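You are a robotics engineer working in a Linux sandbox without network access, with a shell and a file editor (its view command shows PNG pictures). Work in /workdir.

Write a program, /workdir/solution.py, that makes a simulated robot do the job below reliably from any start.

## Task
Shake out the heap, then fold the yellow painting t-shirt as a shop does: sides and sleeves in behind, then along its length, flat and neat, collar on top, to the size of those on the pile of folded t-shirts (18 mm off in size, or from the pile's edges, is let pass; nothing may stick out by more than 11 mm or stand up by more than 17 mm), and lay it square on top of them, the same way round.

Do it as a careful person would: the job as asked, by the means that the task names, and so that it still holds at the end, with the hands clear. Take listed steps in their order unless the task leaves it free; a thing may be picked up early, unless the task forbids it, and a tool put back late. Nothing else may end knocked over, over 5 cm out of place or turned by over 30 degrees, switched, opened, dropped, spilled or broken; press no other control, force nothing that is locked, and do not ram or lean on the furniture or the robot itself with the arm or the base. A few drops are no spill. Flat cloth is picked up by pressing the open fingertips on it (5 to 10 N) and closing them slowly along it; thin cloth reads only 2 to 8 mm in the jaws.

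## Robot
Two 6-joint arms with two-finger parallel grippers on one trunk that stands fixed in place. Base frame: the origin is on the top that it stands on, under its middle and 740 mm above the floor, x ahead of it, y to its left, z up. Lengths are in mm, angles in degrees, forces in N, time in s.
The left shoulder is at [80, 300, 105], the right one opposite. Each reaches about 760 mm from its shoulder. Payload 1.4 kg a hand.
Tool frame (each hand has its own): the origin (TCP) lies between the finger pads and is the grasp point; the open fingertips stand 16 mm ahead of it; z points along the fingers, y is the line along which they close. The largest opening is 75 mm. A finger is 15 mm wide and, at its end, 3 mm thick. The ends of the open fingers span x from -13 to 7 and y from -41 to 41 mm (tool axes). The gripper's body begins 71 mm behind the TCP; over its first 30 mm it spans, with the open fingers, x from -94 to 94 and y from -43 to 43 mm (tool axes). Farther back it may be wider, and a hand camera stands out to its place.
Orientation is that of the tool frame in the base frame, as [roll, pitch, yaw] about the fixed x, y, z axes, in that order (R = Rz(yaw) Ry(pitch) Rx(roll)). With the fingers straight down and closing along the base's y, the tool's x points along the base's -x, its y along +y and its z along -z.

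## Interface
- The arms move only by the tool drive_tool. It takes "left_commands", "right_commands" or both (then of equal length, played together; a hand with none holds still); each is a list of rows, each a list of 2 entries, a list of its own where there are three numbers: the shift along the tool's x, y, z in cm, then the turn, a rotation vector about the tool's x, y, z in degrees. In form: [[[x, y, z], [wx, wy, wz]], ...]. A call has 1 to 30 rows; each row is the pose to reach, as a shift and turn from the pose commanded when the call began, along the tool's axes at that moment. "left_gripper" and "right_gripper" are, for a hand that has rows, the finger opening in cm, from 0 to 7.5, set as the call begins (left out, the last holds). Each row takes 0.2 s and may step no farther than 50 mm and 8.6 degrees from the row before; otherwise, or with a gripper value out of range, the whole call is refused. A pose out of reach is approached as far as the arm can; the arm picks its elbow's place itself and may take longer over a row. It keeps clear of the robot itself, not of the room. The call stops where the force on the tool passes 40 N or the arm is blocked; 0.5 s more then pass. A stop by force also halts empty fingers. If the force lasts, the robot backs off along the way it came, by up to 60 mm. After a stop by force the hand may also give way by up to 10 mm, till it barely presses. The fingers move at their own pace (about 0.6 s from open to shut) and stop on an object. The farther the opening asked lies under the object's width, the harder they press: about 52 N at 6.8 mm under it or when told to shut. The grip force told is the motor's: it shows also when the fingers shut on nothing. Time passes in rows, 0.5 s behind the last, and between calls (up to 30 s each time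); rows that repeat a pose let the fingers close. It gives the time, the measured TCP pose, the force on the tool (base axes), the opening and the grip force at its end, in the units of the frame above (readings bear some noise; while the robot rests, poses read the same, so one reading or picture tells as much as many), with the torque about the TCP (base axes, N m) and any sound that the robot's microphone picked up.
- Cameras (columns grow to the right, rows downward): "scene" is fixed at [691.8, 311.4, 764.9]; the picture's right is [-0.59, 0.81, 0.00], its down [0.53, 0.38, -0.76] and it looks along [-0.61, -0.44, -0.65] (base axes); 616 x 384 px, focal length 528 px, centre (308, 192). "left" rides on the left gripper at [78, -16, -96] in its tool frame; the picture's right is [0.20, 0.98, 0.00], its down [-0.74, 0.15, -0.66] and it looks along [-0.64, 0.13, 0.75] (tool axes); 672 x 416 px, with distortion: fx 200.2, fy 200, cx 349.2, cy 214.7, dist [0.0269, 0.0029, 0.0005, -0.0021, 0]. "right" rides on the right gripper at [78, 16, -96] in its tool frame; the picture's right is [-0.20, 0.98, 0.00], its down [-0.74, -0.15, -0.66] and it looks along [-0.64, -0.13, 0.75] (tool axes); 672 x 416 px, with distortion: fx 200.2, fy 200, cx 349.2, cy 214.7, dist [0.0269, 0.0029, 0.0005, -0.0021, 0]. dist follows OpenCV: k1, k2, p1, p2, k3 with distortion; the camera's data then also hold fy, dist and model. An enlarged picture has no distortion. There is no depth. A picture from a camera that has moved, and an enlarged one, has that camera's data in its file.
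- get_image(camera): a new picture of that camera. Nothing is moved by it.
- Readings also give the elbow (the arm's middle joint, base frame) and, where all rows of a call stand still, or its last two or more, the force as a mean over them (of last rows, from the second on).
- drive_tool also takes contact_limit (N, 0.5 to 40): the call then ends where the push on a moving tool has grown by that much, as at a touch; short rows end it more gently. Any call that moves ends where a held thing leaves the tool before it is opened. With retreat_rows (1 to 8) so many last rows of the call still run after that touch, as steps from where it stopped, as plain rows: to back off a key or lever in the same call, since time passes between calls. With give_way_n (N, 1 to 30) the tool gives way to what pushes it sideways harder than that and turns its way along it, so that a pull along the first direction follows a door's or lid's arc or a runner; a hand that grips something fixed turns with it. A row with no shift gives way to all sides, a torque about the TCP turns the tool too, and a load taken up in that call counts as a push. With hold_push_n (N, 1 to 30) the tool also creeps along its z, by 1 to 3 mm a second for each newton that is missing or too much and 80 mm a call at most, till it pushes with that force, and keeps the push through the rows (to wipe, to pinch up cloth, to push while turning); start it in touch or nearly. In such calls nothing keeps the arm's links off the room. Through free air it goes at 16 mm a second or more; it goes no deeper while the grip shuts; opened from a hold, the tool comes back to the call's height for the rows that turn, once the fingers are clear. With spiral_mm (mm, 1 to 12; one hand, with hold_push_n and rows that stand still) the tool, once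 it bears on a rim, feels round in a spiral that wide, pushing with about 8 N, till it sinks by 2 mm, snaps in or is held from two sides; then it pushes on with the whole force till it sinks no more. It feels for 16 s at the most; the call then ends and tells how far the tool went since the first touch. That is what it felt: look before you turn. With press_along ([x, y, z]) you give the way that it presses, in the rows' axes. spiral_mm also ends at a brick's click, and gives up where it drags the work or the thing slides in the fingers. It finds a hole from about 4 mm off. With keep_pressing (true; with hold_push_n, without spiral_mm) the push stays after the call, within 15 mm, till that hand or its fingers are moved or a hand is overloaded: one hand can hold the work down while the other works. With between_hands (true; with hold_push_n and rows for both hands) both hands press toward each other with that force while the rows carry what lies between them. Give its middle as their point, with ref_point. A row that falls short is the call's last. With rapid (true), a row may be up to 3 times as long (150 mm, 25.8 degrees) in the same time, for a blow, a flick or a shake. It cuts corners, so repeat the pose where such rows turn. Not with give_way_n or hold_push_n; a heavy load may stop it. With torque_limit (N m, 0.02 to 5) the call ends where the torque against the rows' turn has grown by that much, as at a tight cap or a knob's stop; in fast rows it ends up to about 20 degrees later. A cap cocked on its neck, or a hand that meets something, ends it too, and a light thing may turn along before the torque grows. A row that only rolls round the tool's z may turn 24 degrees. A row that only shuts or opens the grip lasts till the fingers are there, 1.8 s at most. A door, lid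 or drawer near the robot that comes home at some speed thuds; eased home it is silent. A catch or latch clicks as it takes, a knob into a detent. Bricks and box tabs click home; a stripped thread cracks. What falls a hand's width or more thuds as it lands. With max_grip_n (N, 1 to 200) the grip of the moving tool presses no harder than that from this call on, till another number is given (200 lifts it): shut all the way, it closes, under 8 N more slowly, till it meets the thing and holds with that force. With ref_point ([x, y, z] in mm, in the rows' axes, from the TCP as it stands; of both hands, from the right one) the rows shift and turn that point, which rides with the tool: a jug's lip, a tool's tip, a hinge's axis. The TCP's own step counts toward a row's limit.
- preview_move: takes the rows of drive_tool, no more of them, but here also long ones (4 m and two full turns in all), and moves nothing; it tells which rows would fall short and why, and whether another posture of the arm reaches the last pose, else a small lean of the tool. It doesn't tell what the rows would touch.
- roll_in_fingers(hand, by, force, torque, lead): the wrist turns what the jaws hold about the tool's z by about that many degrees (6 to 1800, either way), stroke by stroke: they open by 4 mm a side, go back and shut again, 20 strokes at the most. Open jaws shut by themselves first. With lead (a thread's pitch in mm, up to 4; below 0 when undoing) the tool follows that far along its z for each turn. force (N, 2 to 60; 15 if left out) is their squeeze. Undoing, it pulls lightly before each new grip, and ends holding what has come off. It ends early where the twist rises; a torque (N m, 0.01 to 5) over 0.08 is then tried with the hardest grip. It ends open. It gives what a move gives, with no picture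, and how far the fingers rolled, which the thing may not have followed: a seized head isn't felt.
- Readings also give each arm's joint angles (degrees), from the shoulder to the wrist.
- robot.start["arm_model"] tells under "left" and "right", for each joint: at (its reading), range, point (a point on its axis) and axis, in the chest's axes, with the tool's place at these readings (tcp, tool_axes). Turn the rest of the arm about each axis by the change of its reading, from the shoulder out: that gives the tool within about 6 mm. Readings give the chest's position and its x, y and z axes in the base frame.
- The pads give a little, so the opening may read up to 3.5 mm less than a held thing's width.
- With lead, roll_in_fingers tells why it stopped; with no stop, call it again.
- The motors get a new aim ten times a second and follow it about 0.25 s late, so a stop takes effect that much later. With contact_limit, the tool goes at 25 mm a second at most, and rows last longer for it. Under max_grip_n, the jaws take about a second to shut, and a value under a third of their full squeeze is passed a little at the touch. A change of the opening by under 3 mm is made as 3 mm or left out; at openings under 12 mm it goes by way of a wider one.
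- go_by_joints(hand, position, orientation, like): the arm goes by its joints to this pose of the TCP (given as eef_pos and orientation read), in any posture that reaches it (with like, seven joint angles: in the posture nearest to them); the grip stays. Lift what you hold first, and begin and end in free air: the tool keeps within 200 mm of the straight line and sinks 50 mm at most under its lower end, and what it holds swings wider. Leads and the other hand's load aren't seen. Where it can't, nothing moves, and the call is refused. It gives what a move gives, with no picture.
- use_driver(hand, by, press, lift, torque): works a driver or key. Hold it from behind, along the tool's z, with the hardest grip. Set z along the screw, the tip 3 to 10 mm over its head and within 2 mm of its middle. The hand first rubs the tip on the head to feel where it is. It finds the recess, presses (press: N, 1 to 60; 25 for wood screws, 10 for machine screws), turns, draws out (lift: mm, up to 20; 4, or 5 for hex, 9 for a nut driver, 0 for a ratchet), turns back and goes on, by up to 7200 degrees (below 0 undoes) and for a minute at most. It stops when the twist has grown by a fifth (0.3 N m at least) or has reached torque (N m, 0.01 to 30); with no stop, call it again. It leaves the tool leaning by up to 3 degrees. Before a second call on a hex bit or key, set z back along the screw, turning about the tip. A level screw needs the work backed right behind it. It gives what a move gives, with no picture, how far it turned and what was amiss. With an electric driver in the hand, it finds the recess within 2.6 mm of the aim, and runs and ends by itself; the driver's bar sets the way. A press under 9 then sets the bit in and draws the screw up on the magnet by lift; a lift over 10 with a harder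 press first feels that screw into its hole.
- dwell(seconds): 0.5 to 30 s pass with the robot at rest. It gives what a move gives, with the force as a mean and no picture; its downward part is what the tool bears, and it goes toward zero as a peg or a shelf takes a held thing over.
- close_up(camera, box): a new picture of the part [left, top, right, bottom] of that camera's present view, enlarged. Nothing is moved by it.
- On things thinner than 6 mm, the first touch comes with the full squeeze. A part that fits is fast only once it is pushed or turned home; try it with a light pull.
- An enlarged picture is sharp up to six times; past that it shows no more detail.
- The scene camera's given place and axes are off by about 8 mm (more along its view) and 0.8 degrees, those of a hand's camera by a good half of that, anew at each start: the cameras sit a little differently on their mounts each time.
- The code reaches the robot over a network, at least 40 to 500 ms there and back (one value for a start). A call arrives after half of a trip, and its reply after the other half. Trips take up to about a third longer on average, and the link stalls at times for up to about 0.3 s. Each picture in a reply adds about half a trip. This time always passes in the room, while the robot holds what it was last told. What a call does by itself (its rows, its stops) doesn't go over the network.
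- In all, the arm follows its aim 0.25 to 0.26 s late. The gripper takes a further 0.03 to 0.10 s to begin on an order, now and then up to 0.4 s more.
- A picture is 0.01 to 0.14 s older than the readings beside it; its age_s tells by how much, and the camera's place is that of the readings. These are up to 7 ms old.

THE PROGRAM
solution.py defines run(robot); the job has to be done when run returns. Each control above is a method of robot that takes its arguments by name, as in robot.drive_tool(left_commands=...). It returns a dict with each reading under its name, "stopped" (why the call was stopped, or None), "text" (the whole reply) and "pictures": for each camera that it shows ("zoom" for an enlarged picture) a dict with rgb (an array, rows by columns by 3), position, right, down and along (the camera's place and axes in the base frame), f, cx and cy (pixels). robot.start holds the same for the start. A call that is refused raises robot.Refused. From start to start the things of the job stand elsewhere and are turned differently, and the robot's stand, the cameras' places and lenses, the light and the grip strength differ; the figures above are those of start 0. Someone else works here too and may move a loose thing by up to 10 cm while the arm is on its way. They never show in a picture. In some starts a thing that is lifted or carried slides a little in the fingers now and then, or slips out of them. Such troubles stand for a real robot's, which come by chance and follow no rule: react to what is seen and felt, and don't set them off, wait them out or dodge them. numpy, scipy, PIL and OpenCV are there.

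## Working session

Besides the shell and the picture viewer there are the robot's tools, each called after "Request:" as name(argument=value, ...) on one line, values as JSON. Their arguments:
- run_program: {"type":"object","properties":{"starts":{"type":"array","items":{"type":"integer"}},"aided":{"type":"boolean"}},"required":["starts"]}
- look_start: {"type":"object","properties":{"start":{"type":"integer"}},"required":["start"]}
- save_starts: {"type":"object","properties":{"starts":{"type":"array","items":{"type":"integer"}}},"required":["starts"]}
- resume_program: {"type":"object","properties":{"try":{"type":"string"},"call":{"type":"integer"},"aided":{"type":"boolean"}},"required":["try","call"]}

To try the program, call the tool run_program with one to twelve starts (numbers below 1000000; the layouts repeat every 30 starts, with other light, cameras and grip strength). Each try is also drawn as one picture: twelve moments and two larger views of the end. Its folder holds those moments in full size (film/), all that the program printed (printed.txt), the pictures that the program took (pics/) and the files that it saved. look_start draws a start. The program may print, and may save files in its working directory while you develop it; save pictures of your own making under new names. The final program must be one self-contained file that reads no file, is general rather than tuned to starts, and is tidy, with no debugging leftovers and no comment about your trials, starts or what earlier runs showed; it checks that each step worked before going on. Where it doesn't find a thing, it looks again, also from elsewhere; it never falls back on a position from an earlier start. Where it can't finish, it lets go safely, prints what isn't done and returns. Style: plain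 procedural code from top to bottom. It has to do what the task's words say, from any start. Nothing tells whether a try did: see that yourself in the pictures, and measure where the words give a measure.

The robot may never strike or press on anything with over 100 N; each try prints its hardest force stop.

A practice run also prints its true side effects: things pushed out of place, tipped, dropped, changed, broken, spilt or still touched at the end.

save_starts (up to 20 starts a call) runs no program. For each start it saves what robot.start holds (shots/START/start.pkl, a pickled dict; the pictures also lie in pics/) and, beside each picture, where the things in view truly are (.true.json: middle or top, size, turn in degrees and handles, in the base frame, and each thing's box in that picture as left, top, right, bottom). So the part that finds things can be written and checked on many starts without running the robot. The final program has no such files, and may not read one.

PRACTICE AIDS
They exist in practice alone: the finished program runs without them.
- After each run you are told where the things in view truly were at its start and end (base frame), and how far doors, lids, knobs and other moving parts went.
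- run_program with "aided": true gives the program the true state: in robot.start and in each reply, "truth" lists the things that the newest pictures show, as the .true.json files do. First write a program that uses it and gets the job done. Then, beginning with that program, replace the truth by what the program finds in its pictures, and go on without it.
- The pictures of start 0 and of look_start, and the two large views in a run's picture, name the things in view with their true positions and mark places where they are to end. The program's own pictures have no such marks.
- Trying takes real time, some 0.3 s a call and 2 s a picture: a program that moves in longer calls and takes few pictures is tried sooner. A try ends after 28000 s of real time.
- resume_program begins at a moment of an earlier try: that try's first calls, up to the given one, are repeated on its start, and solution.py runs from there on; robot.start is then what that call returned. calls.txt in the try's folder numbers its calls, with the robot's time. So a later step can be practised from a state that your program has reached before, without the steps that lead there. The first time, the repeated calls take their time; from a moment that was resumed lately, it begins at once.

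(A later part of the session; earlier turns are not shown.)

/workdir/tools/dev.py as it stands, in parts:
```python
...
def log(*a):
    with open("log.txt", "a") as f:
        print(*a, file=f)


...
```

Request:
run_program(starts=[60,61,62,63,64,66,67,98,106,112,116,117], aided=true)

```text
start 60: the program ran to its end; ended at 569 s after 279 calls; force stops 0; side effects: none; picture: runs/032_start60/film.png
truly, at the start (base frame, mm): yellow painting t-shirt middle [245.0, 61.0, 35.0], its own corners (two of the hem, then the upper outer ends) [[250.0, 142.0, 2.0], [268.0, 66.0, 1.0], [147.0, 44.0, 1.0], [318.0, 122.0, 3.0]], the middle of its top edge [192.0, -30.0, 2.0], 17% lying open; folded red t-shirt middle [357.0, 412.0, 31.0], turned 97.0 degrees; folded blue t-shirt middle [345.0, 401.0, 10.0], turned 95.0 degrees
truly, at the end (base frame, mm): yellow painting t-shirt middle [306.0, 35.0, 5.0], its own corners (two of the hem, then the upper outer ends) [[120.0, -168.0, 2.0], [84.0, 116.0, 2.0], [407.0, 211.0, 11.0], [494.0, -164.0, 7.0]], the middle of its top edge [493.0, 105.0, 2.0], 80% lying open; folded blue t-shirt middle [345.0, 401.0, 10.0], turned 95.0 degrees; folded red t-shirt middle [357.0, 412.0, 31.0], turned 97.0 degrees
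Not done: the t-shirt is not yet folded and on the pile.

start 61: the program ran to its end; ended at 513 s after 305 calls; force stops 0; side effects: none; picture: runs/032_start61/film.png
truly, at the start (base frame, mm): yellow painting t-shirt middle [225.0, 79.0, 35.0], its own corners (two of the hem, then the upper outer ends) [[220.0, -2.0, 2.0], [202.0, 74.0, 1.0], [323.0, 96.0, 1.0], [152.0, 18.0, 3.0]], the middle of its top edge [278.0, 170.0, 2.0], 17% lying open; folded red t-shirt middle [322.0, 417.0, 31.0], turned 98.0 degrees; folded blue t-shirt middle [310.0, 406.0, 10.0], turned 95.0 degrees
truly, at the end (base frame, mm): yellow painting t-shirt middle [335.0, 433.0, 57.0], its own corners (two of the hem, then the upper outer ends) [[334.0, 380.0, 70.0], [297.0, 502.0, 64.0], [284.0, 504.0, 62.0], [300.0, 412.0, 63.0]], the middle of its top edge [236.0, 419.0, 43.0], 24% lying open; folded red t-shirt middle [322.0, 417.0, 31.0], turned 98.0 degrees; folded blue t-shirt middle [310.0, 406.0, 10.0], turned 95.0 degrees
Not done: the t-shirt lies on the pile, but not as neat and square as asked.

start 62: the program ran to its end; ended at 567 s after 368 calls; force stops 0; side effects: none; picture: runs/032_start62/film.png
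truly, at the start (base frame, mm): yellow painting t-shirt middle [245.0, 61.0, 35.0], its own corners (two of the hem, then the upper outer ends) [[250.0, 142.0, 2.0], [268.0, 66.0, 1.0], [147.0, 44.0, 1.0], [318.0, 122.0, 3.0]], the middle of its top edge [192.0, -30.0, 2.0], 17% lying open; folded red t-shirt middle [346.0, 387.0, 31.0], turned 86.0 degrees; folded blue t-shirt middle [337.0, 388.0, 10.0], turned 83.0 degrees
truly, at the end (base frame, mm): yellow painting t-shirt middle [350.0, 0.0, 15.0], its own corners (two of the hem, then the upper outer ends) [[276.0, -8.0, 9.0], [327.0, 66.0, 13.0], [316.0, 108.0, 1.0], [289.0, -39.0, 15.0]], the middle of its top edge [219.0, 6.0, 3.0], 28% lying open; folded red t-shirt middle [346.0, 387.0, 31.0], turned 86.0 degrees; folded blue t-shirt middle [337.0, 388.0, 10.0], turned 83.0 degrees
Not done: the t-shirt is not yet folded and on the pile.

start 63: the program ran to its end; ended at 583 s after 345 calls; force stops 1, the hardest at 40 N; side effects: none; picture: runs/032_start63/film.png
truly, at the start (base frame, mm): yellow painting t-shirt middle [225.0, 79.0, 35.0], its own corners (two of the hem, then the upper outer ends) [[220.0, -2.0, 2.0], [202.0, 74.0, 1.0], [323.0, 96.0, 1.0], [152.0, 18.0, 3.0]], the middle of its top edge [278.0, 170.0, 2.0], 17% lying open; folded red t-shirt middle [324.0, 383.0, 31.0], turned 83.0 degrees; folded blue t-shirt middle [315.0, 387.0, 10.0], turned 80.0 degrees
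truly, at the end (base frame, mm): yellow painting t-shirt middle [404.0, 12.0, 8.0], its own corners (two of the hem, then the upper outer ends) [[207.0, -178.0, 6.0], [274.0, 127.0, 1.0], [498.0, 188.0, 18.0], [494.0, -237.0, 14.0]], the middle of its top edge [573.0, 30.0, -6.0], 71% lying open; folded red t-shirt middle [324.0, 383.0, 31.0], turned 83.0 degrees; folded blue t-shirt middle [315.0, 387.0, 10.0], turned 80.0 degrees
Not done: the t-shirt is not yet folded and on the pile.

start 64: the program ran to its end; ended at 582 s after 325 calls; force stops 0; side effects: none; picture: runs/032_start64/film.png
truly, at the start (base frame, mm): yellow painting t-shirt middle [225.0, 79.0, 35.0], its own corners (two of the hem, then the upper outer ends) [[220.0, -2.0, 2.0], [202.0, 74.0, 1.0], [323.0, 96.0, 1.0], [152.0, 18.0, 3.0]], the middle of its top edge [278.0, 170.0, 2.0], 17% lying open; folded red t-shirt middle [377.0, 358.0, 31.0], turned 81.0 degrees; folded blue t-shirt middle [368.0, 362.0, 10.0], turned 79.0 degrees
truly, at the end (base frame, mm): yellow painting t-shirt middle [331.0, 8.0, 8.0], its own corners (two of the hem, then the upper outer ends) [[115.0, -136.0, 2.0], [156.0, 73.0, 2.0], [419.0, 219.0, 2.0], [509.0, -184.0, 2.0]], the middle of its top edge [514.0, 23.0, 12.0], 74% lying open; folded blue t-shirt middle [368.0, 362.0, 10.0], turned 79.0 degrees; folded red t-shirt middle [377.0, 358.0, 31.0], turned 81.0 degrees
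Not done: the t-shirt is not yet folded and on the pile.

start 66: the program ran to its end; ended at 598 s after 350 calls; force stops 1, the hardest at 40 N; side effects: none; picture: runs/032_start66/film.png
truly, at the start (base frame, mm): yellow painting t-shirt middle [225.0, 79.0, 35.0], its own corners (two of the hem, then the upper outer ends) [[220.0, -2.0, 2.0], [202.0, 74.0, 1.0], [323.0, 96.0, 1.0], [152.0, 18.0, 3.0]], the middle of its top edge [278.0, 170.0, 2.0], 17% lying open; folded red t-shirt middle [323.0, 410.0, 31.0], turned 82.0 degrees; folded blue t-shirt middle [314.0, 414.0, 10.0], turned 79.0 degrees
truly, at the end (base frame, mm): yellow painting t-shirt middle [367.0, -22.0, 5.0], its own corners (two of the hem, then the upper outer ends) [[177.0, -161.0, 7.0], [169.0, 151.0, 20.0], [492.0, 213.0, 9.0], [495.0, -167.0, 10.0]], the middle of its top edge [579.0, -27.0, -14.0], 82% lying open; folded blue t-shirt middle [314.0, 414.0, 10.0], turned 79.0 degrees; folded red t-shirt middle [323.0, 410.0, 31.0], turned 82.0 degrees
Not done: the t-shirt is not yet folded and on the pile.

start 67: the program ran to its end; ended at 676 s after 340 calls; force stops 2, the hardest at 44 N; side effects: none; picture: runs/032_start67/film.png
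truly, at the start (base frame, mm): yellow painting t-shirt middle [245.0, 61.0, 35.0], its own corners (two of the hem, then the upper outer ends) [[250.0, 142.0, 2.0], [268.0, 66.0, 1.0], [147.0, 44.0, 1.0], [318.0, 122.0, 3.0]], the middle of its top edge [192.0, -30.0, 2.0], 17% lying open; folded red t-shirt middle [367.0, 352.0, 31.0], turned 87.0 degrees; folded blue t-shirt middle [358.0, 352.0, 10.0], turned 84.0 degrees
truly, at the end (base frame, mm): yellow painting t-shirt middle [370.0, -1.0, 15.0], its own corners (two of the hem, then the upper outer ends) [[355.0, -135.0, 9.0], [327.0, 107.0, 24.0], [362.0, 63.0, 9.0], [385.0, -117.0, 3.0]], the middle of its top edge [253.0, -16.0, 2.0], 31% lying open; folded red t-shirt middle [363.0, 358.0, 31.0], turned 85.0 degrees; folded blue t-shirt middle [354.0, 358.0, 10.0], turned 83.0 degrees
Not done: the t-shirt is not yet folded and on the pile.

start 98: the program ran to its end; ended at 567 s after 299 calls; force stops 0; side effects: none; picture: runs/032_start98/film.png
truly, at the start (base frame, mm): yellow painting t-shirt middle [225.0, 79.0, 35.0], its own corners (two of the hem, then the upper outer ends) [[220.0, -2.0, 2.0], [202.0, 74.0, 1.0], [323.0, 96.0, 1.0], [152.0, 18.0, 3.0]], the middle of its top edge [278.0, 170.0, 2.0], 17% lying open; folded red t-shirt middle [331.0, 463.0, 31.0], turned 91.0 degrees; folded blue t-shirt middle [322.0, 458.0, 10.0], turned 89.0 degrees
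truly, at the end (base frame, mm): yellow painting t-shirt middle [357.0, -19.0, 15.0], its own corners (two of the hem, then the upper outer ends) [[283.0, -36.0, 7.0], [313.0, 57.0, 23.0], [370.0, 138.0, 7.0], [328.0, -117.0, 1.0]], the middle of its top edge [215.0, -41.0, 2.0], 32% lying open
Not done: the t-shirt is not yet folded and on the pile.

start 106: the program ran to its end; ended at 506 s after 314 calls; force stops 0; side effects: none; picture: runs/032_start106/film.png
truly, at the start (base frame, mm): yellow painting t-shirt middle [245.0, 61.0, 35.0], its own corners (two of the hem, then the upper outer ends) [[250.0, 142.0, 2.0], [268.0, 66.0, 1.0], [147.0, 44.0, 1.0], [318.0, 122.0, 3.0]], the middle of its top edge [192.0, -30.0, 2.0], 17% lying open; folded red t-shirt middle [325.0, 445.0, 31.0], turned 74.0 degrees; folded blue t-shirt middle [316.0, 446.0, 10.0], turned 71.0 degrees
truly, at the end (base frame, mm): yellow painting t-shirt middle [346.0, 463.0, 52.0], its own corners (two of the hem, then the upper outer ends) [[261.0, 474.0, 51.0], [279.0, 494.0, 49.0], [304.0, 524.0, 51.0], [322.0, 445.0, 55.0]], the middle of its top edge [231.0, 501.0, 43.0], 28% lying open; folded red t-shirt middle [325.0, 445.0, 31.0], turned 74.0 degrees; folded blue t-shirt middle [316.0, 446.0, 10.0], turned 71.0 degrees
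Not done: the t-shirt lies on the pile, but not as neat and square as asked.

start 112: the program ran to its end; ended at 573 s after 342 calls; force stops 1, the hardest at 40 N; side effects: none; picture: runs/032_start112/film.png
truly, at the start (base frame, mm): yellow painting t-shirt middle [225.0, 79.0, 35.0], its own corners (two of the hem, then the upper outer ends) [[220.0, -2.0, 2.0], [202.0, 74.0, 1.0], [323.0, 96.0, 1.0], [152.0, 18.0, 3.0]], the middle of its top edge [278.0, 170.0, 2.0], 17% lying open; folded red t-shirt middle [334.0, 450.0, 31.0], turned 69.0 degrees; folded blue t-shirt middle [324.0, 448.0, 10.0], turned 67.0 degrees
truly, at the end (base frame, mm): yellow painting t-shirt middle [355.0, -108.0, 9.0], its own corners (two of the hem, then the upper outer ends) [[497.0, 133.0, 6.0], [230.0, 119.0, 6.0], [149.0, -188.0, 20.0], [464.0, -209.0, 8.0]], the middle of its top edge [326.0, -279.0, 9.0], 73% lying open; folded red t-shirt middle [334.0, 449.0, 31.0], turned 70.0 degrees; folded blue t-shirt middle [324.0, 447.0, 10.0], turned 67.0 degrees
Not done: the t-shirt is not yet folded and on the pile.

start 116: the program ran to its end; ended at 561 s after 322 calls; force stops 0; side effects: none; picture: runs/032_start116/film.png
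truly, at the start (base frame, mm): yellow painting t-shirt middle [245.0, 61.0, 35.0], its own corners (two of the hem, then the upper outer ends) [[250.0, 142.0, 2.0], [268.0, 66.0, 1.0], [147.0, 44.0, 1.0], [318.0, 122.0, 3.0]], the middle of its top edge [192.0, -30.0, 2.0], 17% lying open; folded red t-shirt middle [390.0, 431.0, 31.0], turned 99.0 degrees; folded blue t-shirt middle [378.0, 419.0, 10.0], turned 96.0 degrees
truly, at the end (base frame, mm): yellow painting t-shirt middle [316.0, -48.0, 10.0], its own corners (two of the hem, then the upper outer ends) [[114.0, -122.0, 1.0], [91.0, 95.0, 2.0], [465.0, 55.0, 23.0], [371.0, -102.0, 1.0]], the middle of its top edge [497.0, -113.0, 13.0], 62% lying open; folded blue t-shirt middle [378.0, 419.0, 10.0], turned 96.0 degrees; folded red t-shirt middle [390.0, 431.0, 31.0], turned 99.0 degrees
Not done: the t-shirt is not yet folded and on the pile.

start 117: the program ran to its end; ended at 480 s after 284 calls; force stops 0; side effects: none; picture: runs/032_start117/film.png
truly, at the start (base frame, mm): yellow painting t-shirt middle [225.0, 79.0, 35.0], its own corners (two of the hem, then the upper outer ends) [[220.0, -2.0, 2.0], [202.0, 74.0, 1.0], [323.0, 96.0, 1.0], [152.0, 18.0, 3.0]], the middle of its top edge [278.0, 170.0, 2.0], 17% lying open; folded red t-shirt middle [368.0, 417.0, 31.0], turned 107.0 degrees; folded blue t-shirt middle [359.0, 404.0, 10.0], turned 104.0 degrees
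truly, at the end (base frame, mm): yellow painting t-shirt middle [374.0, 424.0, 55.0], its own corners (two of the hem, then the upper outer ends) [[317.0, 387.0, 57.0], [297.0, 426.0, 51.0], [312.0, 434.0, 53.0], [348.0, 373.0, 50.0]], the middle of its top edge [274.0, 393.0, 44.0], 26% lying open; folded red t-shirt middle [368.0, 417.0, 31.0], turned 107.0 degrees; folded blue t-shirt middle [359.0, 404.0, 10.0], turned 104.0 degrees
Done: the t-shirt lies folded on the pile.
```

```bash
cd /workdir; cat > tools/brief.py <<'EOF'
import sys,glob,re
for d in sorted(glob.glob('/workdir/runs/%s_start*'%sys.argv[1]),key=lambda d:int(d.split('start')[1])):
    if sys.argv[2:] and d.split('start')[1] not in sys.argv[2:]: continue
    o=[]
    for l in open(d+'/log.txt'):
        w=l.split()
        if not w: continue
        if w[0]=='VIEW': o.append('| %s:%s %s'%(w[1],w[2],w[4][1:]) + (' @%d'%float(w[6]) if w[2] in('in','length') else ''))
        elif w[0]=='grips': o.append('h'+w[1])
        elif w[0]=='half': o.append('w'+w[1])
        elif w[0]=='shift': o.append('SH')
        elif w[0]=='paint' and float(w[1])>120: o.append('PAINT')
        elif w[0]=='flaws': o.append('f'+re.sub(r'\s+',' ',l[l.rindex('['):].strip()).replace('[ ','['))
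        elif w[0] in('STRIP','PACKET'): o.append(w[0]+re.sub(r'\s+',' ',' '.join(re.findall(r'\[[^\]]*\]',l)[1:])))
        elif w[0]=='RESULT': o.append('RESULT %.2f @%d'%(float(w[1]),float(w[2])))
        elif 'STOP' in l: o.append('STOP(%s)'%w[0])
        elif w[0]=='Traceback': o.append('TRACE')
    print('==',d.split('start')[1],' '.join(o))
EOF
python tools/brief.py 032
```

```text
== 60 | 2:heap .14 | 3:one .26 h0.03 w172 | 4:corners .38 h0.66 w161 | 5:in .39 @113 h0.1 w174 | 6:corners .57 h0.64 w194 | 7:in .86 @192 h0.6 w148 | 8:in .70 @231 PAINT h0 w185 | 9:side .68 h1 w135 | 10:in .80 @303 f[1.7 -1.3 0. 3.1 3.5 1.5] h0 w259 | 11:top .69 h0.6 STOP(press) | 12:top .69 h0.6 STOP(over) | 13:top .69 h0.6 | 14:dropped .69 h0.12 w150 | 15:corners .59 h0.73 w201 | 16:corners .58 h0.65 | 17:corners .58 h0.44 w150 | 18:in .77 @496 f[1.7 -1.8 1.1 1.4 3.7 0.4] h0 w174 | 19:top .68 h0.6 STOP(over) | 20:top .68 h0.6 w166
== 61 | 3:heap .14 | 4:one .26 h0.08 w260 | 5:corners .65 h0.98 w169 | 6:in .83 @108 PAINT h0 w171 | 7:side .67 h1 w129 | 8:in .68 @168 f[2.8 -2.9 0. 3.9 6.1 0.5] h0 w227 | 9:top .69 h0.6 w167 | 10:in .86 @225 f[1.1 -1.2 0. -0.8 0.2 0.2] | 11:body .59 w224 | 12:top .72 h0.6 w169 | 13:in .87 @317 f[0.5 -0.6 0. -0.5 0.1 0.1] | 14:body .63 | 15:sleeve .55 | 16:sides .45 STRIP[182 245] [ 6. 201.] | 18:length .25 @416 PACKET[190 237] [8. 4.] RESULT 1.90 @512
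== 62 | 2:heap .15 | 3:one .23 h0.01 w199 | 4:corners .71 h0.98 w163 | 5:in .85 @87 PAINT h0 w197 | 6:side .73 h1 w149 | 7:in .76 @142 f[1.7 -2. 0. 2.5 3.2 0. ] h0 w218 | 8:top .72 h0.6 w166 | 9:in .88 @192 f[0.6 -0.2 0. -0.3 0. 0. ] | 10:body .58 | 11:sleeve .52 | 12:sides .46 STRIP[189 238] [ 17. 210.] | 14:length .26 @283 PACKET[207 234] [32. 6.] | 15:heap .28 h0.01 w159 | 16:corners .40 h0.13 w207 | 17:corners .69 SH | 18:corners .71 SH | 19:corners .71 h0.0 w206 | 20:corners .53 h0.65 w162 | 21:in .85 @421 f[0.9 -1.1 0. 1.2 0.2 0.1] h0 w244 | 22:top .71 h0.6 w169 | 23:in .86 @471 f[0.6 -0.6 0. -0.1 0. 0.4] | 24:body .58 | 25:sleeve .52 | 26:sides .45 STRIP[181 246] [ 10. 226.] | 28:length .25 @563 PACKET[185 243] [9. 5.]
== 63 | 2:heap .14 | 3:one .24 h0.04 w211 | 4:corners .64 h0.64 w171 | 5:in .82 @100 PAINT h0 w166 | 6:side .71 h1 w151 | 7:in .76 @160 f[1.4 -1.5 0. 3.1 3.8 0.6] h0 w246 | 8:top .71 h0.6 w175 | 9:in .86 @215 f[0.5 -0.3 0. 0.2 0.3 0.3] | 10:body .66 | 11:sleeve .59 | 12:sides .51 STRIP[197 258] [ 2. 203.] | 14:length .26 @318 PACKET[200 241] [9. 6.] STOP(feel) RESULT inf @352 | 17:one .29 h0.0 w243 | 18:corners .54 h0.74 w171 | 19:in .82 @440 PAINT h0 w182 | 20:side .75 h1 w152 | 21:in .76 @504 f[2.1 -1.7 1.1 2.4 3.5 0.9] h0 w211 | 22:top .71 h0.6 w164 | 23:in .87 @559 f[0.2 0. 0. 1.2 0. 0.6] h0 w236
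== 64 | 3:heap .13 | 4:one .21 h0.02 w155 | 5:corners .38 h0.07 w200 | 6:corners .63 SH | 7:corners .60 SH | 8:corners .61 h0.72 w175 | 9:in .66 @169 f[2.6 -1.9 1.1 -0.6 0.7 0.6] h0 w174 | 10:top .57 h0.6 w173 | 11:in .77 @224 f[0.7 -0.5 1.1 -1.7 1.3 0.1] h0 | 12:one .34 h0.0 w260 | 13:corners .40 h0.6 w161 | 14:in .83 @309 f[1. -0.8 0. -1. 0.2 0.5] | 15:body .60 | 16:sleeve .51 | 17:sides .43 STRIP[184 237] [ 8. 210.] | 19:length .24 @419 PACKET[186 238] [3. 6.] | 20:heap .26 h0.12 w127 | 21:corners .48 h0.68 w129 | 22:in .45 @487 h0.2 w142 | 23:corners .64 h0.7 | 24:corners .64 SH | 25:corners .65 h0.52 w136
== 66 | 2:heap .16 | 3:one .25 h0.04 w215 | 4:corners .65 h0.98 w182 | 5:in .84 @103 PAINT h0 w135 | 6:side .74 h1 w164 | 7:in .81 @166 f[0.9 1.8 0. 4.1 2.8 1. ] h0 w255 | 8:top .71 h0.6 | 9:top .74 h0.6 w178 | 10:in .94 @235 f[0.1 0.4 0. 0.1 0. 0.2] STOP(arc) | 11:body .71 | 12:sleeve .60 | 13:sides .50 STRIP[198 243] [ 13. 210.] | 15:length .30 @340 PACKET[227 249] [18. 8.] | 16:length .30 @355 PACKET[227 250] [18. 9.] | 17:length .30 @371 PACKET[228 250] [17. 9.] | 18:heap .33 h0.08 w113 | 19:corners .48 h0.41 w127 | 20:corners .43 h0.23 w129 | 21:corners .44 h0.12 w127 | 22:corners .32 h0.03 w180 | 23:corners .70 SH | 24:corners .72 SH | 25:corners .71 h0.8 w171
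== 67 | 3:heap .15 | 4:one .27 h0.0 | 5:dropped .26 h0.03 | 6:one .26 h0.0 | 7:dropped .26 h0.0 | 8:one .23 h0.0 w242 | 9:corners .59 h0.84 STOP(back) | 10:corners .62 h0.7 STOP(back) | 11:corners .64 h0.42 | 12:one .39 | 13:one .35 h0.0 | 14:one .36 h0.0 w260 | 15:corners .74 h0.0 w265 | 16:corners .67 h0.96 | 17:corners .65 h0.68 w182 | 18:in .90 @413 PAINT h0 w141 | 19:side .74 h1 w169 | 20:in .91 @486 f[-0. 0.1 0. -0. 1.2 0.3] h0 w239 | 21:top .75 h0.6 w184 | 22:in .94 @549 f[-0.4 0.5 0. -1.2 0.3 0.3] | 23:body .72 | 24:sleeve .62 | 25:sides .52 STRIP[206 244] [ 28. 202.] | 27:length .31 @670 PACKET[253 228] [11. 10.]
== 98 | 3:heap .14 | 4:one .24 h0.02 w163 | 5:corners .54 h0.6 w117 STOP(lay) | 6:in .62 @118 h0.67 w125 | 7:in .55 @150 h0.87 w153 | 8:in .65 @182 SH | 9:in .66 @199 h0.73 w131 STOP(down) | 10:in .67 @230 f[3. -2. 1.1 4.8 2.6 0.8] h0 w157 | 11:top .67 h0.6 w242 | 12:corners .62 h0.99 w163 | 13:in .84 @325 PAINT h0 w209 | 14:side .75 h1 w136 | 15:in .68 @393 f[2.9 -2.5 0. 4.4 4.8 0.2] h0 w203 | 16:top .63 h0.6 w162 | 17:in .83 @454 f[0.7 -0.8 0. 0.6 1.1 0. ] | 18:body .57 | 19:sleeve .48 | 20:sides .41 STRIP[178 233] [ 16. 213.] | 22:length .27 @562 PACKET[213 243] [23. 9.]
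== 106 | 3:heap .14 | 4:one .28 h0.47 w236 | 5:corners .43 h0.07 w197 | 6:corners .73 SH | 7:corners .74 h0.85 w163 | 8:in .61 @145 PAINT h0 w179 | 9:side .57 h1 w154 | 10:in .70 @204 f[2. -1.1 1.1 2.4 5.8 0.3] h0 w220 | 11:top .58 h0.6 w157 | 12:in .75 @258 f[2.2 -2.5 0. 1.3 3.6 0.5] h0 w259 | 13:top .62 h0.6 w171 | 14:in .86 @313 f[0.5 -0.6 0. -0.7 0.1 0.3] | 15:body .60 | 16:sleeve .51 | 17:sides .44 STRIP[190 242] [ 23. 207.] | 19:length .25 @410 PACKET[197 229] [ 2. 10.] RESULT 1.39 @505
== 112 | 3:heap .15 | 4:one .22 h0.02 w199 | 5:corners .33 h0.0 w244 | 6:corners .57 h0.98 w170 | 7:in .86 @131 PAINT h0 w174 | 8:side .71 h1 w147 | 9:in .70 @190 f[2.2 -2.2 0. 4.7 1.8 0.3] h0 w230 | 10:top .70 h0.6 w180 | 11:in .79 @245 f[0.7 -0.7 0. 0.4 0.2 0.1] | 12:body .59 | 13:sleeve .52 | 14:sides .43 STRIP[181 242] [ 10. 209.] | 16:length .23 @349 PACKET[197 216] [11. 4.] | 17:length .23 @363 PACKET[192 216] [13. 3.] STOP(feel) RESULT 1.58 @462 | 22:one .37 h0.0 w251 | 23:corners .54 h0.7 w146 | 24:in .76 @547 PAINT h0 w166
== 116 | 3:heap .15 | 4:one .24 h0.05 w164 | 5:corners .45 h0.27 w164 | 6:in .71 @106 PAINT h0 w154 | 7:side .62 h1 w150 | 8:in .58 @166 f[2.6 -2.5 1.1 5.1 5.8 0.4] h0 w154 | 9:top .50 h0.6 w160 | 10:in .71 @221 f[1.2 -1.3 1.1 2.1 4.7 0.1] h0 w180 | 11:top .43 h0.6 w183 | 12:in .72 @278 f[1. -0.5 1.1 1. 4.3 0.2] h0 w173 | 13:top .40 h0.6 w180 | 14:in .64 @337 f[2.7 -0.3 1.1 1.5 8. 0.2] h0 w164 | 15:top .53 h0.6 w129 | 16:in .62 @392 h0.34 w147 | 17:in .62 @423 f[2.6 -1.8 1.1 4. 5.8 0.2] h0 w145 | 18:top .49 h0.6 w129 | 19:in .64 @477 h0.83 w135 | 20:in .63 @508 f[2.6 -2.6 1.1 1.8 6.9 0.2] h0 w144 | 21:top .51 h0.6 w134
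== 117 | 3:heap .16 | 4:one .24 h0.04 w227 | 5:corners .66 h0.74 w170 | 6:in .84 @107 PAINT h0 w155 | 7:side .72 h1 w130 | 8:in .65 @165 h0.59 w124 | 9:in .61 @194 h0.98 w178 | 10:in .84 @224 f[1. -1. 1.1 -0.1 1.2 0. ] h0 w246 | 11:top .70 h0.6 w170 | 12:in .86 @278 f[0.6 -0.4 0. -0.2 0. 0.1] | 13:body .64 | 14:sleeve .56 | 15:sides .49 STRIP[199 252] [ 3. 221.] | 17:length .27 @384 PACKET[202 235] [9. 6.] RESULT 0.80 @479
```

```bash
cd /workdir; cat tools/endv.py; python tools/endv.py 032 61 63 106 112 117; for s in 61 63 106 112 117; do echo "== $s"; grep -E "^(flip|body|sleeve|STRIP|PACKET|RESULT|length|PILE|ONPILE|   TC|placed|carry \{|floor|FIT|draw [0-9-]|beside|   ends)" runs/032_start$s/log.txt | cut -c1-190 | tail -n +3; done
```

```text
import sys,glob,cv2,numpy as np
rows=[]
for s in sys.argv[2:]:
    d=glob.glob('/workdir/runs/%s_start%s'%(sys.argv[1],s))[0]
    r=[]
    for n,crop in (('sides',(40,320,80,320)),('length',(50,260,110,320)),('laid',None),('patted',None)):
        fs=sorted(glob.glob(d+'/[0-9][0-9]_%s.png'%n))
        if not fs: r.append(np.zeros((400,440,3),np.uint8));continue
        im=cv2.imread(fs[0])
        if crop: im=im[crop[0]:crop[1],crop[2]:crop[3]]
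        k=400/im.shape[0];im=cv2.resize(im,None,fx=k,fy=k,interpolation=cv2.INTER_CUBIC)
        c=np.zeros((400,440,3),np.uint8);w=min(440,im.shape[1]);o=(im.shape[1]-w)//2;c[:,:w]=im[:400,o:o+w]
        cv2.putText(c,s+' '+n,(2,14),0,.5,(0,0,255),1);r.append(c)
    rows.append(np.hstack(r))
cv2.imwrite('/workdir/view/a.png',np.vstack(rows))
== 61
flip left out 165 at 55 fold 95 bite 6
flip right out 164 at 55 fold 95 bite 6
body [ 59 -22] 2 len 436 [[96, 97, 99, 99, 101, 107, 145], [74, 68, 65, 65, 79, 146, 190]] []
flip left out 169 at 55 fold 95 bite 6
flip right out 170 at 55 fold 95 bite 6
body [ 61 -25] 3 len 453 [[99, 98, 100, 98, 98, 100, 116], [80, 79, 81, 83, 101, 119, 168]] []
flip left out 192 at 346 fold 102 bite 6
sleeve left 101 [92 91 92 90 90 93 94]
flip right out 217 at 322 fold 109 bite 6
sleeve right 108 [83 82 83 87 91 93 85]
STRIP [386  -6] 1 [182 245] [  6. 201.]
length 444 held 424 skew 10 end 251 lower 2 0.7
PILE [318. 424.] 8.7 [197.  227.6] true ([322.0, 417.0, 31.0], 8.0)
PACKET [344 -11] 3 [190 237] [8. 4.] 924.0
   ends [189. 191.]
floor {'left': np.float64(1.188735944573125), 'right': np.float64(6.460191549570077)}
carry {'left': [56.0, -39.0], 'right': [-53.0, -40.0]} size [190. 238.]
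placed {'left': [6.0, -1.0], 'right': [-2.0, 1.0]} far 105
beside 0.0
ONPILE laid [[2, -23], [-9, -33], [-2, 2], [-35, -14]] size [187 212] off [12 -9] -0.7 out [13. 12.]
   TC [[-97, 70], [98, 100], [92, -120], [-64, -113]] red [322.0, 417.0, 31.0] 8.0 top 93.0
draw 1 23.046668450404738
draw -1 33.3721121180417
beside 0.0
ONPILE drawn [[2, -4], [-18, -10], [-14, -26], [-25, -29]] size [187 212] off [10 11] 1.6 out [7. 3.]
   TC [[-92, 108], [97, 113], [97, -90], [-79, -86]] red [322.0, 417.0, 31.0] 8.0 top 90.0
beside 0.0
ONPILE patted [[2, -2], [-18, -6], [-10, -21], [-26, -25]] size [188 219] off [10 10] 1.4 out [4. 2.]
   TC [[-91, 109], [98, 112], [96, -92], [-76, -90]] red [322.0, 417.0, 31.0] 8.0 top 84.0
FIT edges [ -1. -20.  -4. -22.] size [-29. -27.] out [4. 2.]
RESULT 1.9039850306022117 512.7
== 63
flip right out 169 at 55 fold 96 bite 6
body [59  6] -2 len 469 [[90, 94, 97, 100, 102, 107, 123], [96, 98, 97, 97, 97, 108, 122]] []
flip left out 208 at 349 fold 103 bite 6
sleeve left 102 [105 107 108 110 113 111 109]
flip right out 192 at 359 fold 96 bite 6
sleeve right 95 [93 92 87 85 86 85 84]
STRIP [391   4] 1 [197 258] [  2. 203.]
length 459 held 437 skew -11 end 253 lower -1 0.1
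PILE [325. 399.] -6.6 [201.6 229.2] true ([324.0, 383.0, 31.0], -7.0)
PACKET [345  -5] -1 [200 241] [9. 6.] 864.0
   ends [202. 197.]
floor {'left': np.float64(15.748726901952839), 'right': np.float64(11.404272352753228)}
carry {'left': [59.0, -37.0], 'right': [-68.0, -43.0]} size [200. 242.]
placed {'left': [6.0, -2.0], 'right': [-1.0, 1.0]} far 105
beside 0.0
ONPILE laid [[40, -8], [5, 3], [-5, -6], [-25, -33]] size [226 216] off [8 8] 14.1 out [19.  5.]
   TC [[-58, 127], [146, 87], [95, -108], [-116, -31]] red [324.0, 383.0, 31.0] -7.0 top 95.0
RESULT inf 352.7
beside 0.0
ONPILE laid [[39, -8], [5, 3], [-5, -5], [-26, -31]] size [226 220] off [8 8] 14.0 out [19.  4.]
   TC [[-58, 127], [146, 87], [95, -108], [-116, -31]] red [324.0, 383.0, 31.0] -7.0 top 95.0
== 106
flip left out 168 at 55 fold 94 bite 6
flip right out 170 at 55 fold 94 bite 6
body [ 54 -22] -1 len 453 [[91, 93, 97, 100, 102, 105, 122], [77, 75, 73, 64, 71, 79, 170]] []
flip left out 206 at 351 fold 101 bite 6
sleeve left 100 [102 103 103 101  99 100  94]
flip right out 200 at 283 fold 101 bite 6
sleeve right 100 [69 78 82 89 95 93 73]
STRIP [376 -15] -7 [190 242] [ 23. 207.]
length 436 held 410 skew 11 end 264 lower 16 9.2
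PILE [330. 449.] -16.3 [197.6 224.6] true ([325.0, 445.0, 31.0], -16.0)
PACKET [349   0] 5 [197 229] [ 2. 10.] 688.0
   ends [201. 191.]
floor {'left': np.float64(-6.091543674269985), 'right': np.float64(5.0638060201297925)}
carry {'left': [53.0, -35.0], 'right': [-57.0, -45.0]} size [198. 230.]
placed {'left': [5.0, -1.0], 'right': [-1.0, 0.0]} far 105
beside 0.0
ONPILE laid [[23, -15], [-34, -12], [9, 0], [-32, -4]] size [192 224] off [26 -6] 3.7 out [11.  5.]
   TC [[125, 101], [110, -122], [-83, -101], [-74, 105]] red [325.0, 445.0, 31.0] -16.0 top 87.0
draw 1 15.93519168495898
draw -1 12.329720287052368
beside 0.0
ONPILE drawn [[16, -3], [-23, 0], [11, -18], [-24, -22]] size [201 222] off [18  8] 1.4 out [5. 4.]
   TC [[123, 118], [122, -98], [-87, -83], [-72, 115]] red [325.0, 445.0, 31.0] -16.0 top 79.0
beside 0.0
ONPILE patted [[14, 0], [-21, 3], [9, -14], [-20, -16]] size [202 229] off [15  7] 1.8 out [7. 6.]
   TC [[121, 120], [124, -101], [-87, -88], [-73, 118]] red [325.0, 445.0, 31.0] -16.0 top 72.0
FIT edges [ 13. -21.   3. -15.] size [-14. -17.] out [7. 6.]
RESULT 1.3913277496399663 505.5
== 112
flip left out 166 at 55 fold 94 bite 6
flip right out 165 at 55 fold 94 bite 6
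body [ 61 -38] 1 len 451 [[86, 89, 91, 93, 93, 94, 100], [79, 79, 80, 88, 103, 115, 141]] []
flip left out 199 at 332 fold 101 bite 6
sleeve left 100 [ 97  98  98  95  96 100 103]
flip right out 185 at 347 fold 102 bite 6
sleeve right 101 [76 79 80 84 87 90 89]
STRIP [385 -25] -1 [181 242] [ 10. 209.]
length 444 held 423 skew 4 end 255 lower 6 3.4
PILE [326. 458.] -20.6 [194.  221.4] true ([334.0, 450.0, 31.0], -21.0)
PACKET [354 -25] 4 [197 216] [11.  4.] 364.0
   ends [197. 197.]
floor {'left': np.float64(63.67293919743984), 'right': np.float64(72.86854964939417)}
PACKET [355 -24] 5 [192 216] [13.  3.] 532.0
   ends [192. 192.]
floor {'left': np.float64(4.2397006486246305), 'right': np.float64(-0.9281258511435517)}
carry {'left': [54.0, -36.0], 'right': [-57.0, -47.0]} size [192. 216.]
placed {'left': [7.0, -1.0], 'right': [0.0, 2.0]} far 105
beside 0.0
ONPILE laid [[14, -23], [-25, -14], [-4, 6], [-11, -1]] size [194 217] off [10 -8] 9.5 out [ 8. 10.]
   TC [[111, 88], [100, -129], [-91, -100], [-79, 98]] red [334.0, 449.0, 31.0] -20.0 top 82.0
draw 1 23.73493416160973
draw -1 14.493047339190852
beside 0.0
ONPILE drawn [[9, -17], [-26, -4], [-3, -3], [-4, -17]] size [194 213] off [9 0] 7.9 out [12.  5.]
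   TC [[118, 95], [114, -106], [-96, -86], [-68, 114]] red [334.0, 449.0, 31.0] -20.0 top 78.0
beside 0.0
ONPILE patted [[8, -11], [-25, -3], [-4, -2], [-5, -12]] size [194 221] off [9 0] 7.3 out [11.  4.]
   TC [[119, 93], [118, -111], [-97, -92], [-69, 114]] red [334.0, 449.0, 31.0] -20.0 top 73.0
FIT edges [  5. -11.  -5.  -5.] size [-21. -24.] out [11.  4.]
RESULT 1.5829351954724398 462.5
beside 0.0
ONPILE patted [[7, -12], [-25, -4], [-4, -2], [-5, -11]] size [194 221] off [9 0] 7.4 out [11.  3.]
   TC [[119, 93], [118, -111], [-97, -92], [-69, 114]] red [334.0, 449.0, 31.0] -20.0 top 73.0
== 117
flip left out 164 at 55 fold 96 bite 6
flip right out 170 at 55 fold 96 bite 6
body [ 61 -14] 2 len 459 [[90, 90, 93, 94, 95, 103, 114], [86, 88, 91, 90, 97, 112, 141]] []
flip left out 207 at 337 fold 103 bite 6
sleeve left 102 [96 97 98 98 95 97 97]
flip right out 196 at 350 fold 109 bite 6
sleeve right 108 [ 95  96  97 100 103 105 104]
STRIP [391  -5] 0 [199 252] [  3. 221.]
length 453 held 429 skew 0 end 254 lower 3 2.4
PILE [369. 422.] 17.3 [206.6 235. ] true ([368.0, 417.0, 31.0], 17.0)
PACKET [345   0] 3 [202 235] [9. 6.] 440.0
   ends [209. 200.]
floor {'left': np.float64(6.05627818118046), 'right': np.float64(-0.26308715401411575)}
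carry {'left': [56.0, -42.0], 'right': [-58.0, -39.0]} size [202. 236.]
placed {'left': [5.0, 1.0], 'right': [-2.0, 3.0]} far 75
beside 0.0
ONPILE laid [[2, -13], [5, -26], [-6, 0], [-31, -9]] size [202 229] off [ 7 -8] -4.1 out [13.  7.]
   TC [[-111, 74], [100, 115], [113, -106], [-76, -104]] red [368.0, 417.0, 31.0] 17.0 top 92.0
draw 1 13.853185530082541
draw -1 26.65815646720351
beside 0.0
ONPILE drawn [[0, -5], [-3, -9], [-7, -9], [-17, -23]] size [206 228] off [3 6] 0.6 out [10.  7.]
   TC [[-108, 97], [98, 119], [104, -100], [-95, -81]] red [368.0, 417.0, 31.0] 17.0 top 86.0
beside 0.0
ONPILE patted [[0, -3], [-3, -6], [-1, -2], [-15, -12]] size [208 237] off [4 2] -0.7 out [8. 7.]
   TC [[-108, 97], [101, 117], [110, -104], [-93, -90]] red [368.0, 417.0, 31.0] 17.0 top 78.0
FIT edges [ 0. -7. -4. -5.] size [-12. -12.] out [8. 7.]
RESULT 0.7971839233579696 479.9
```

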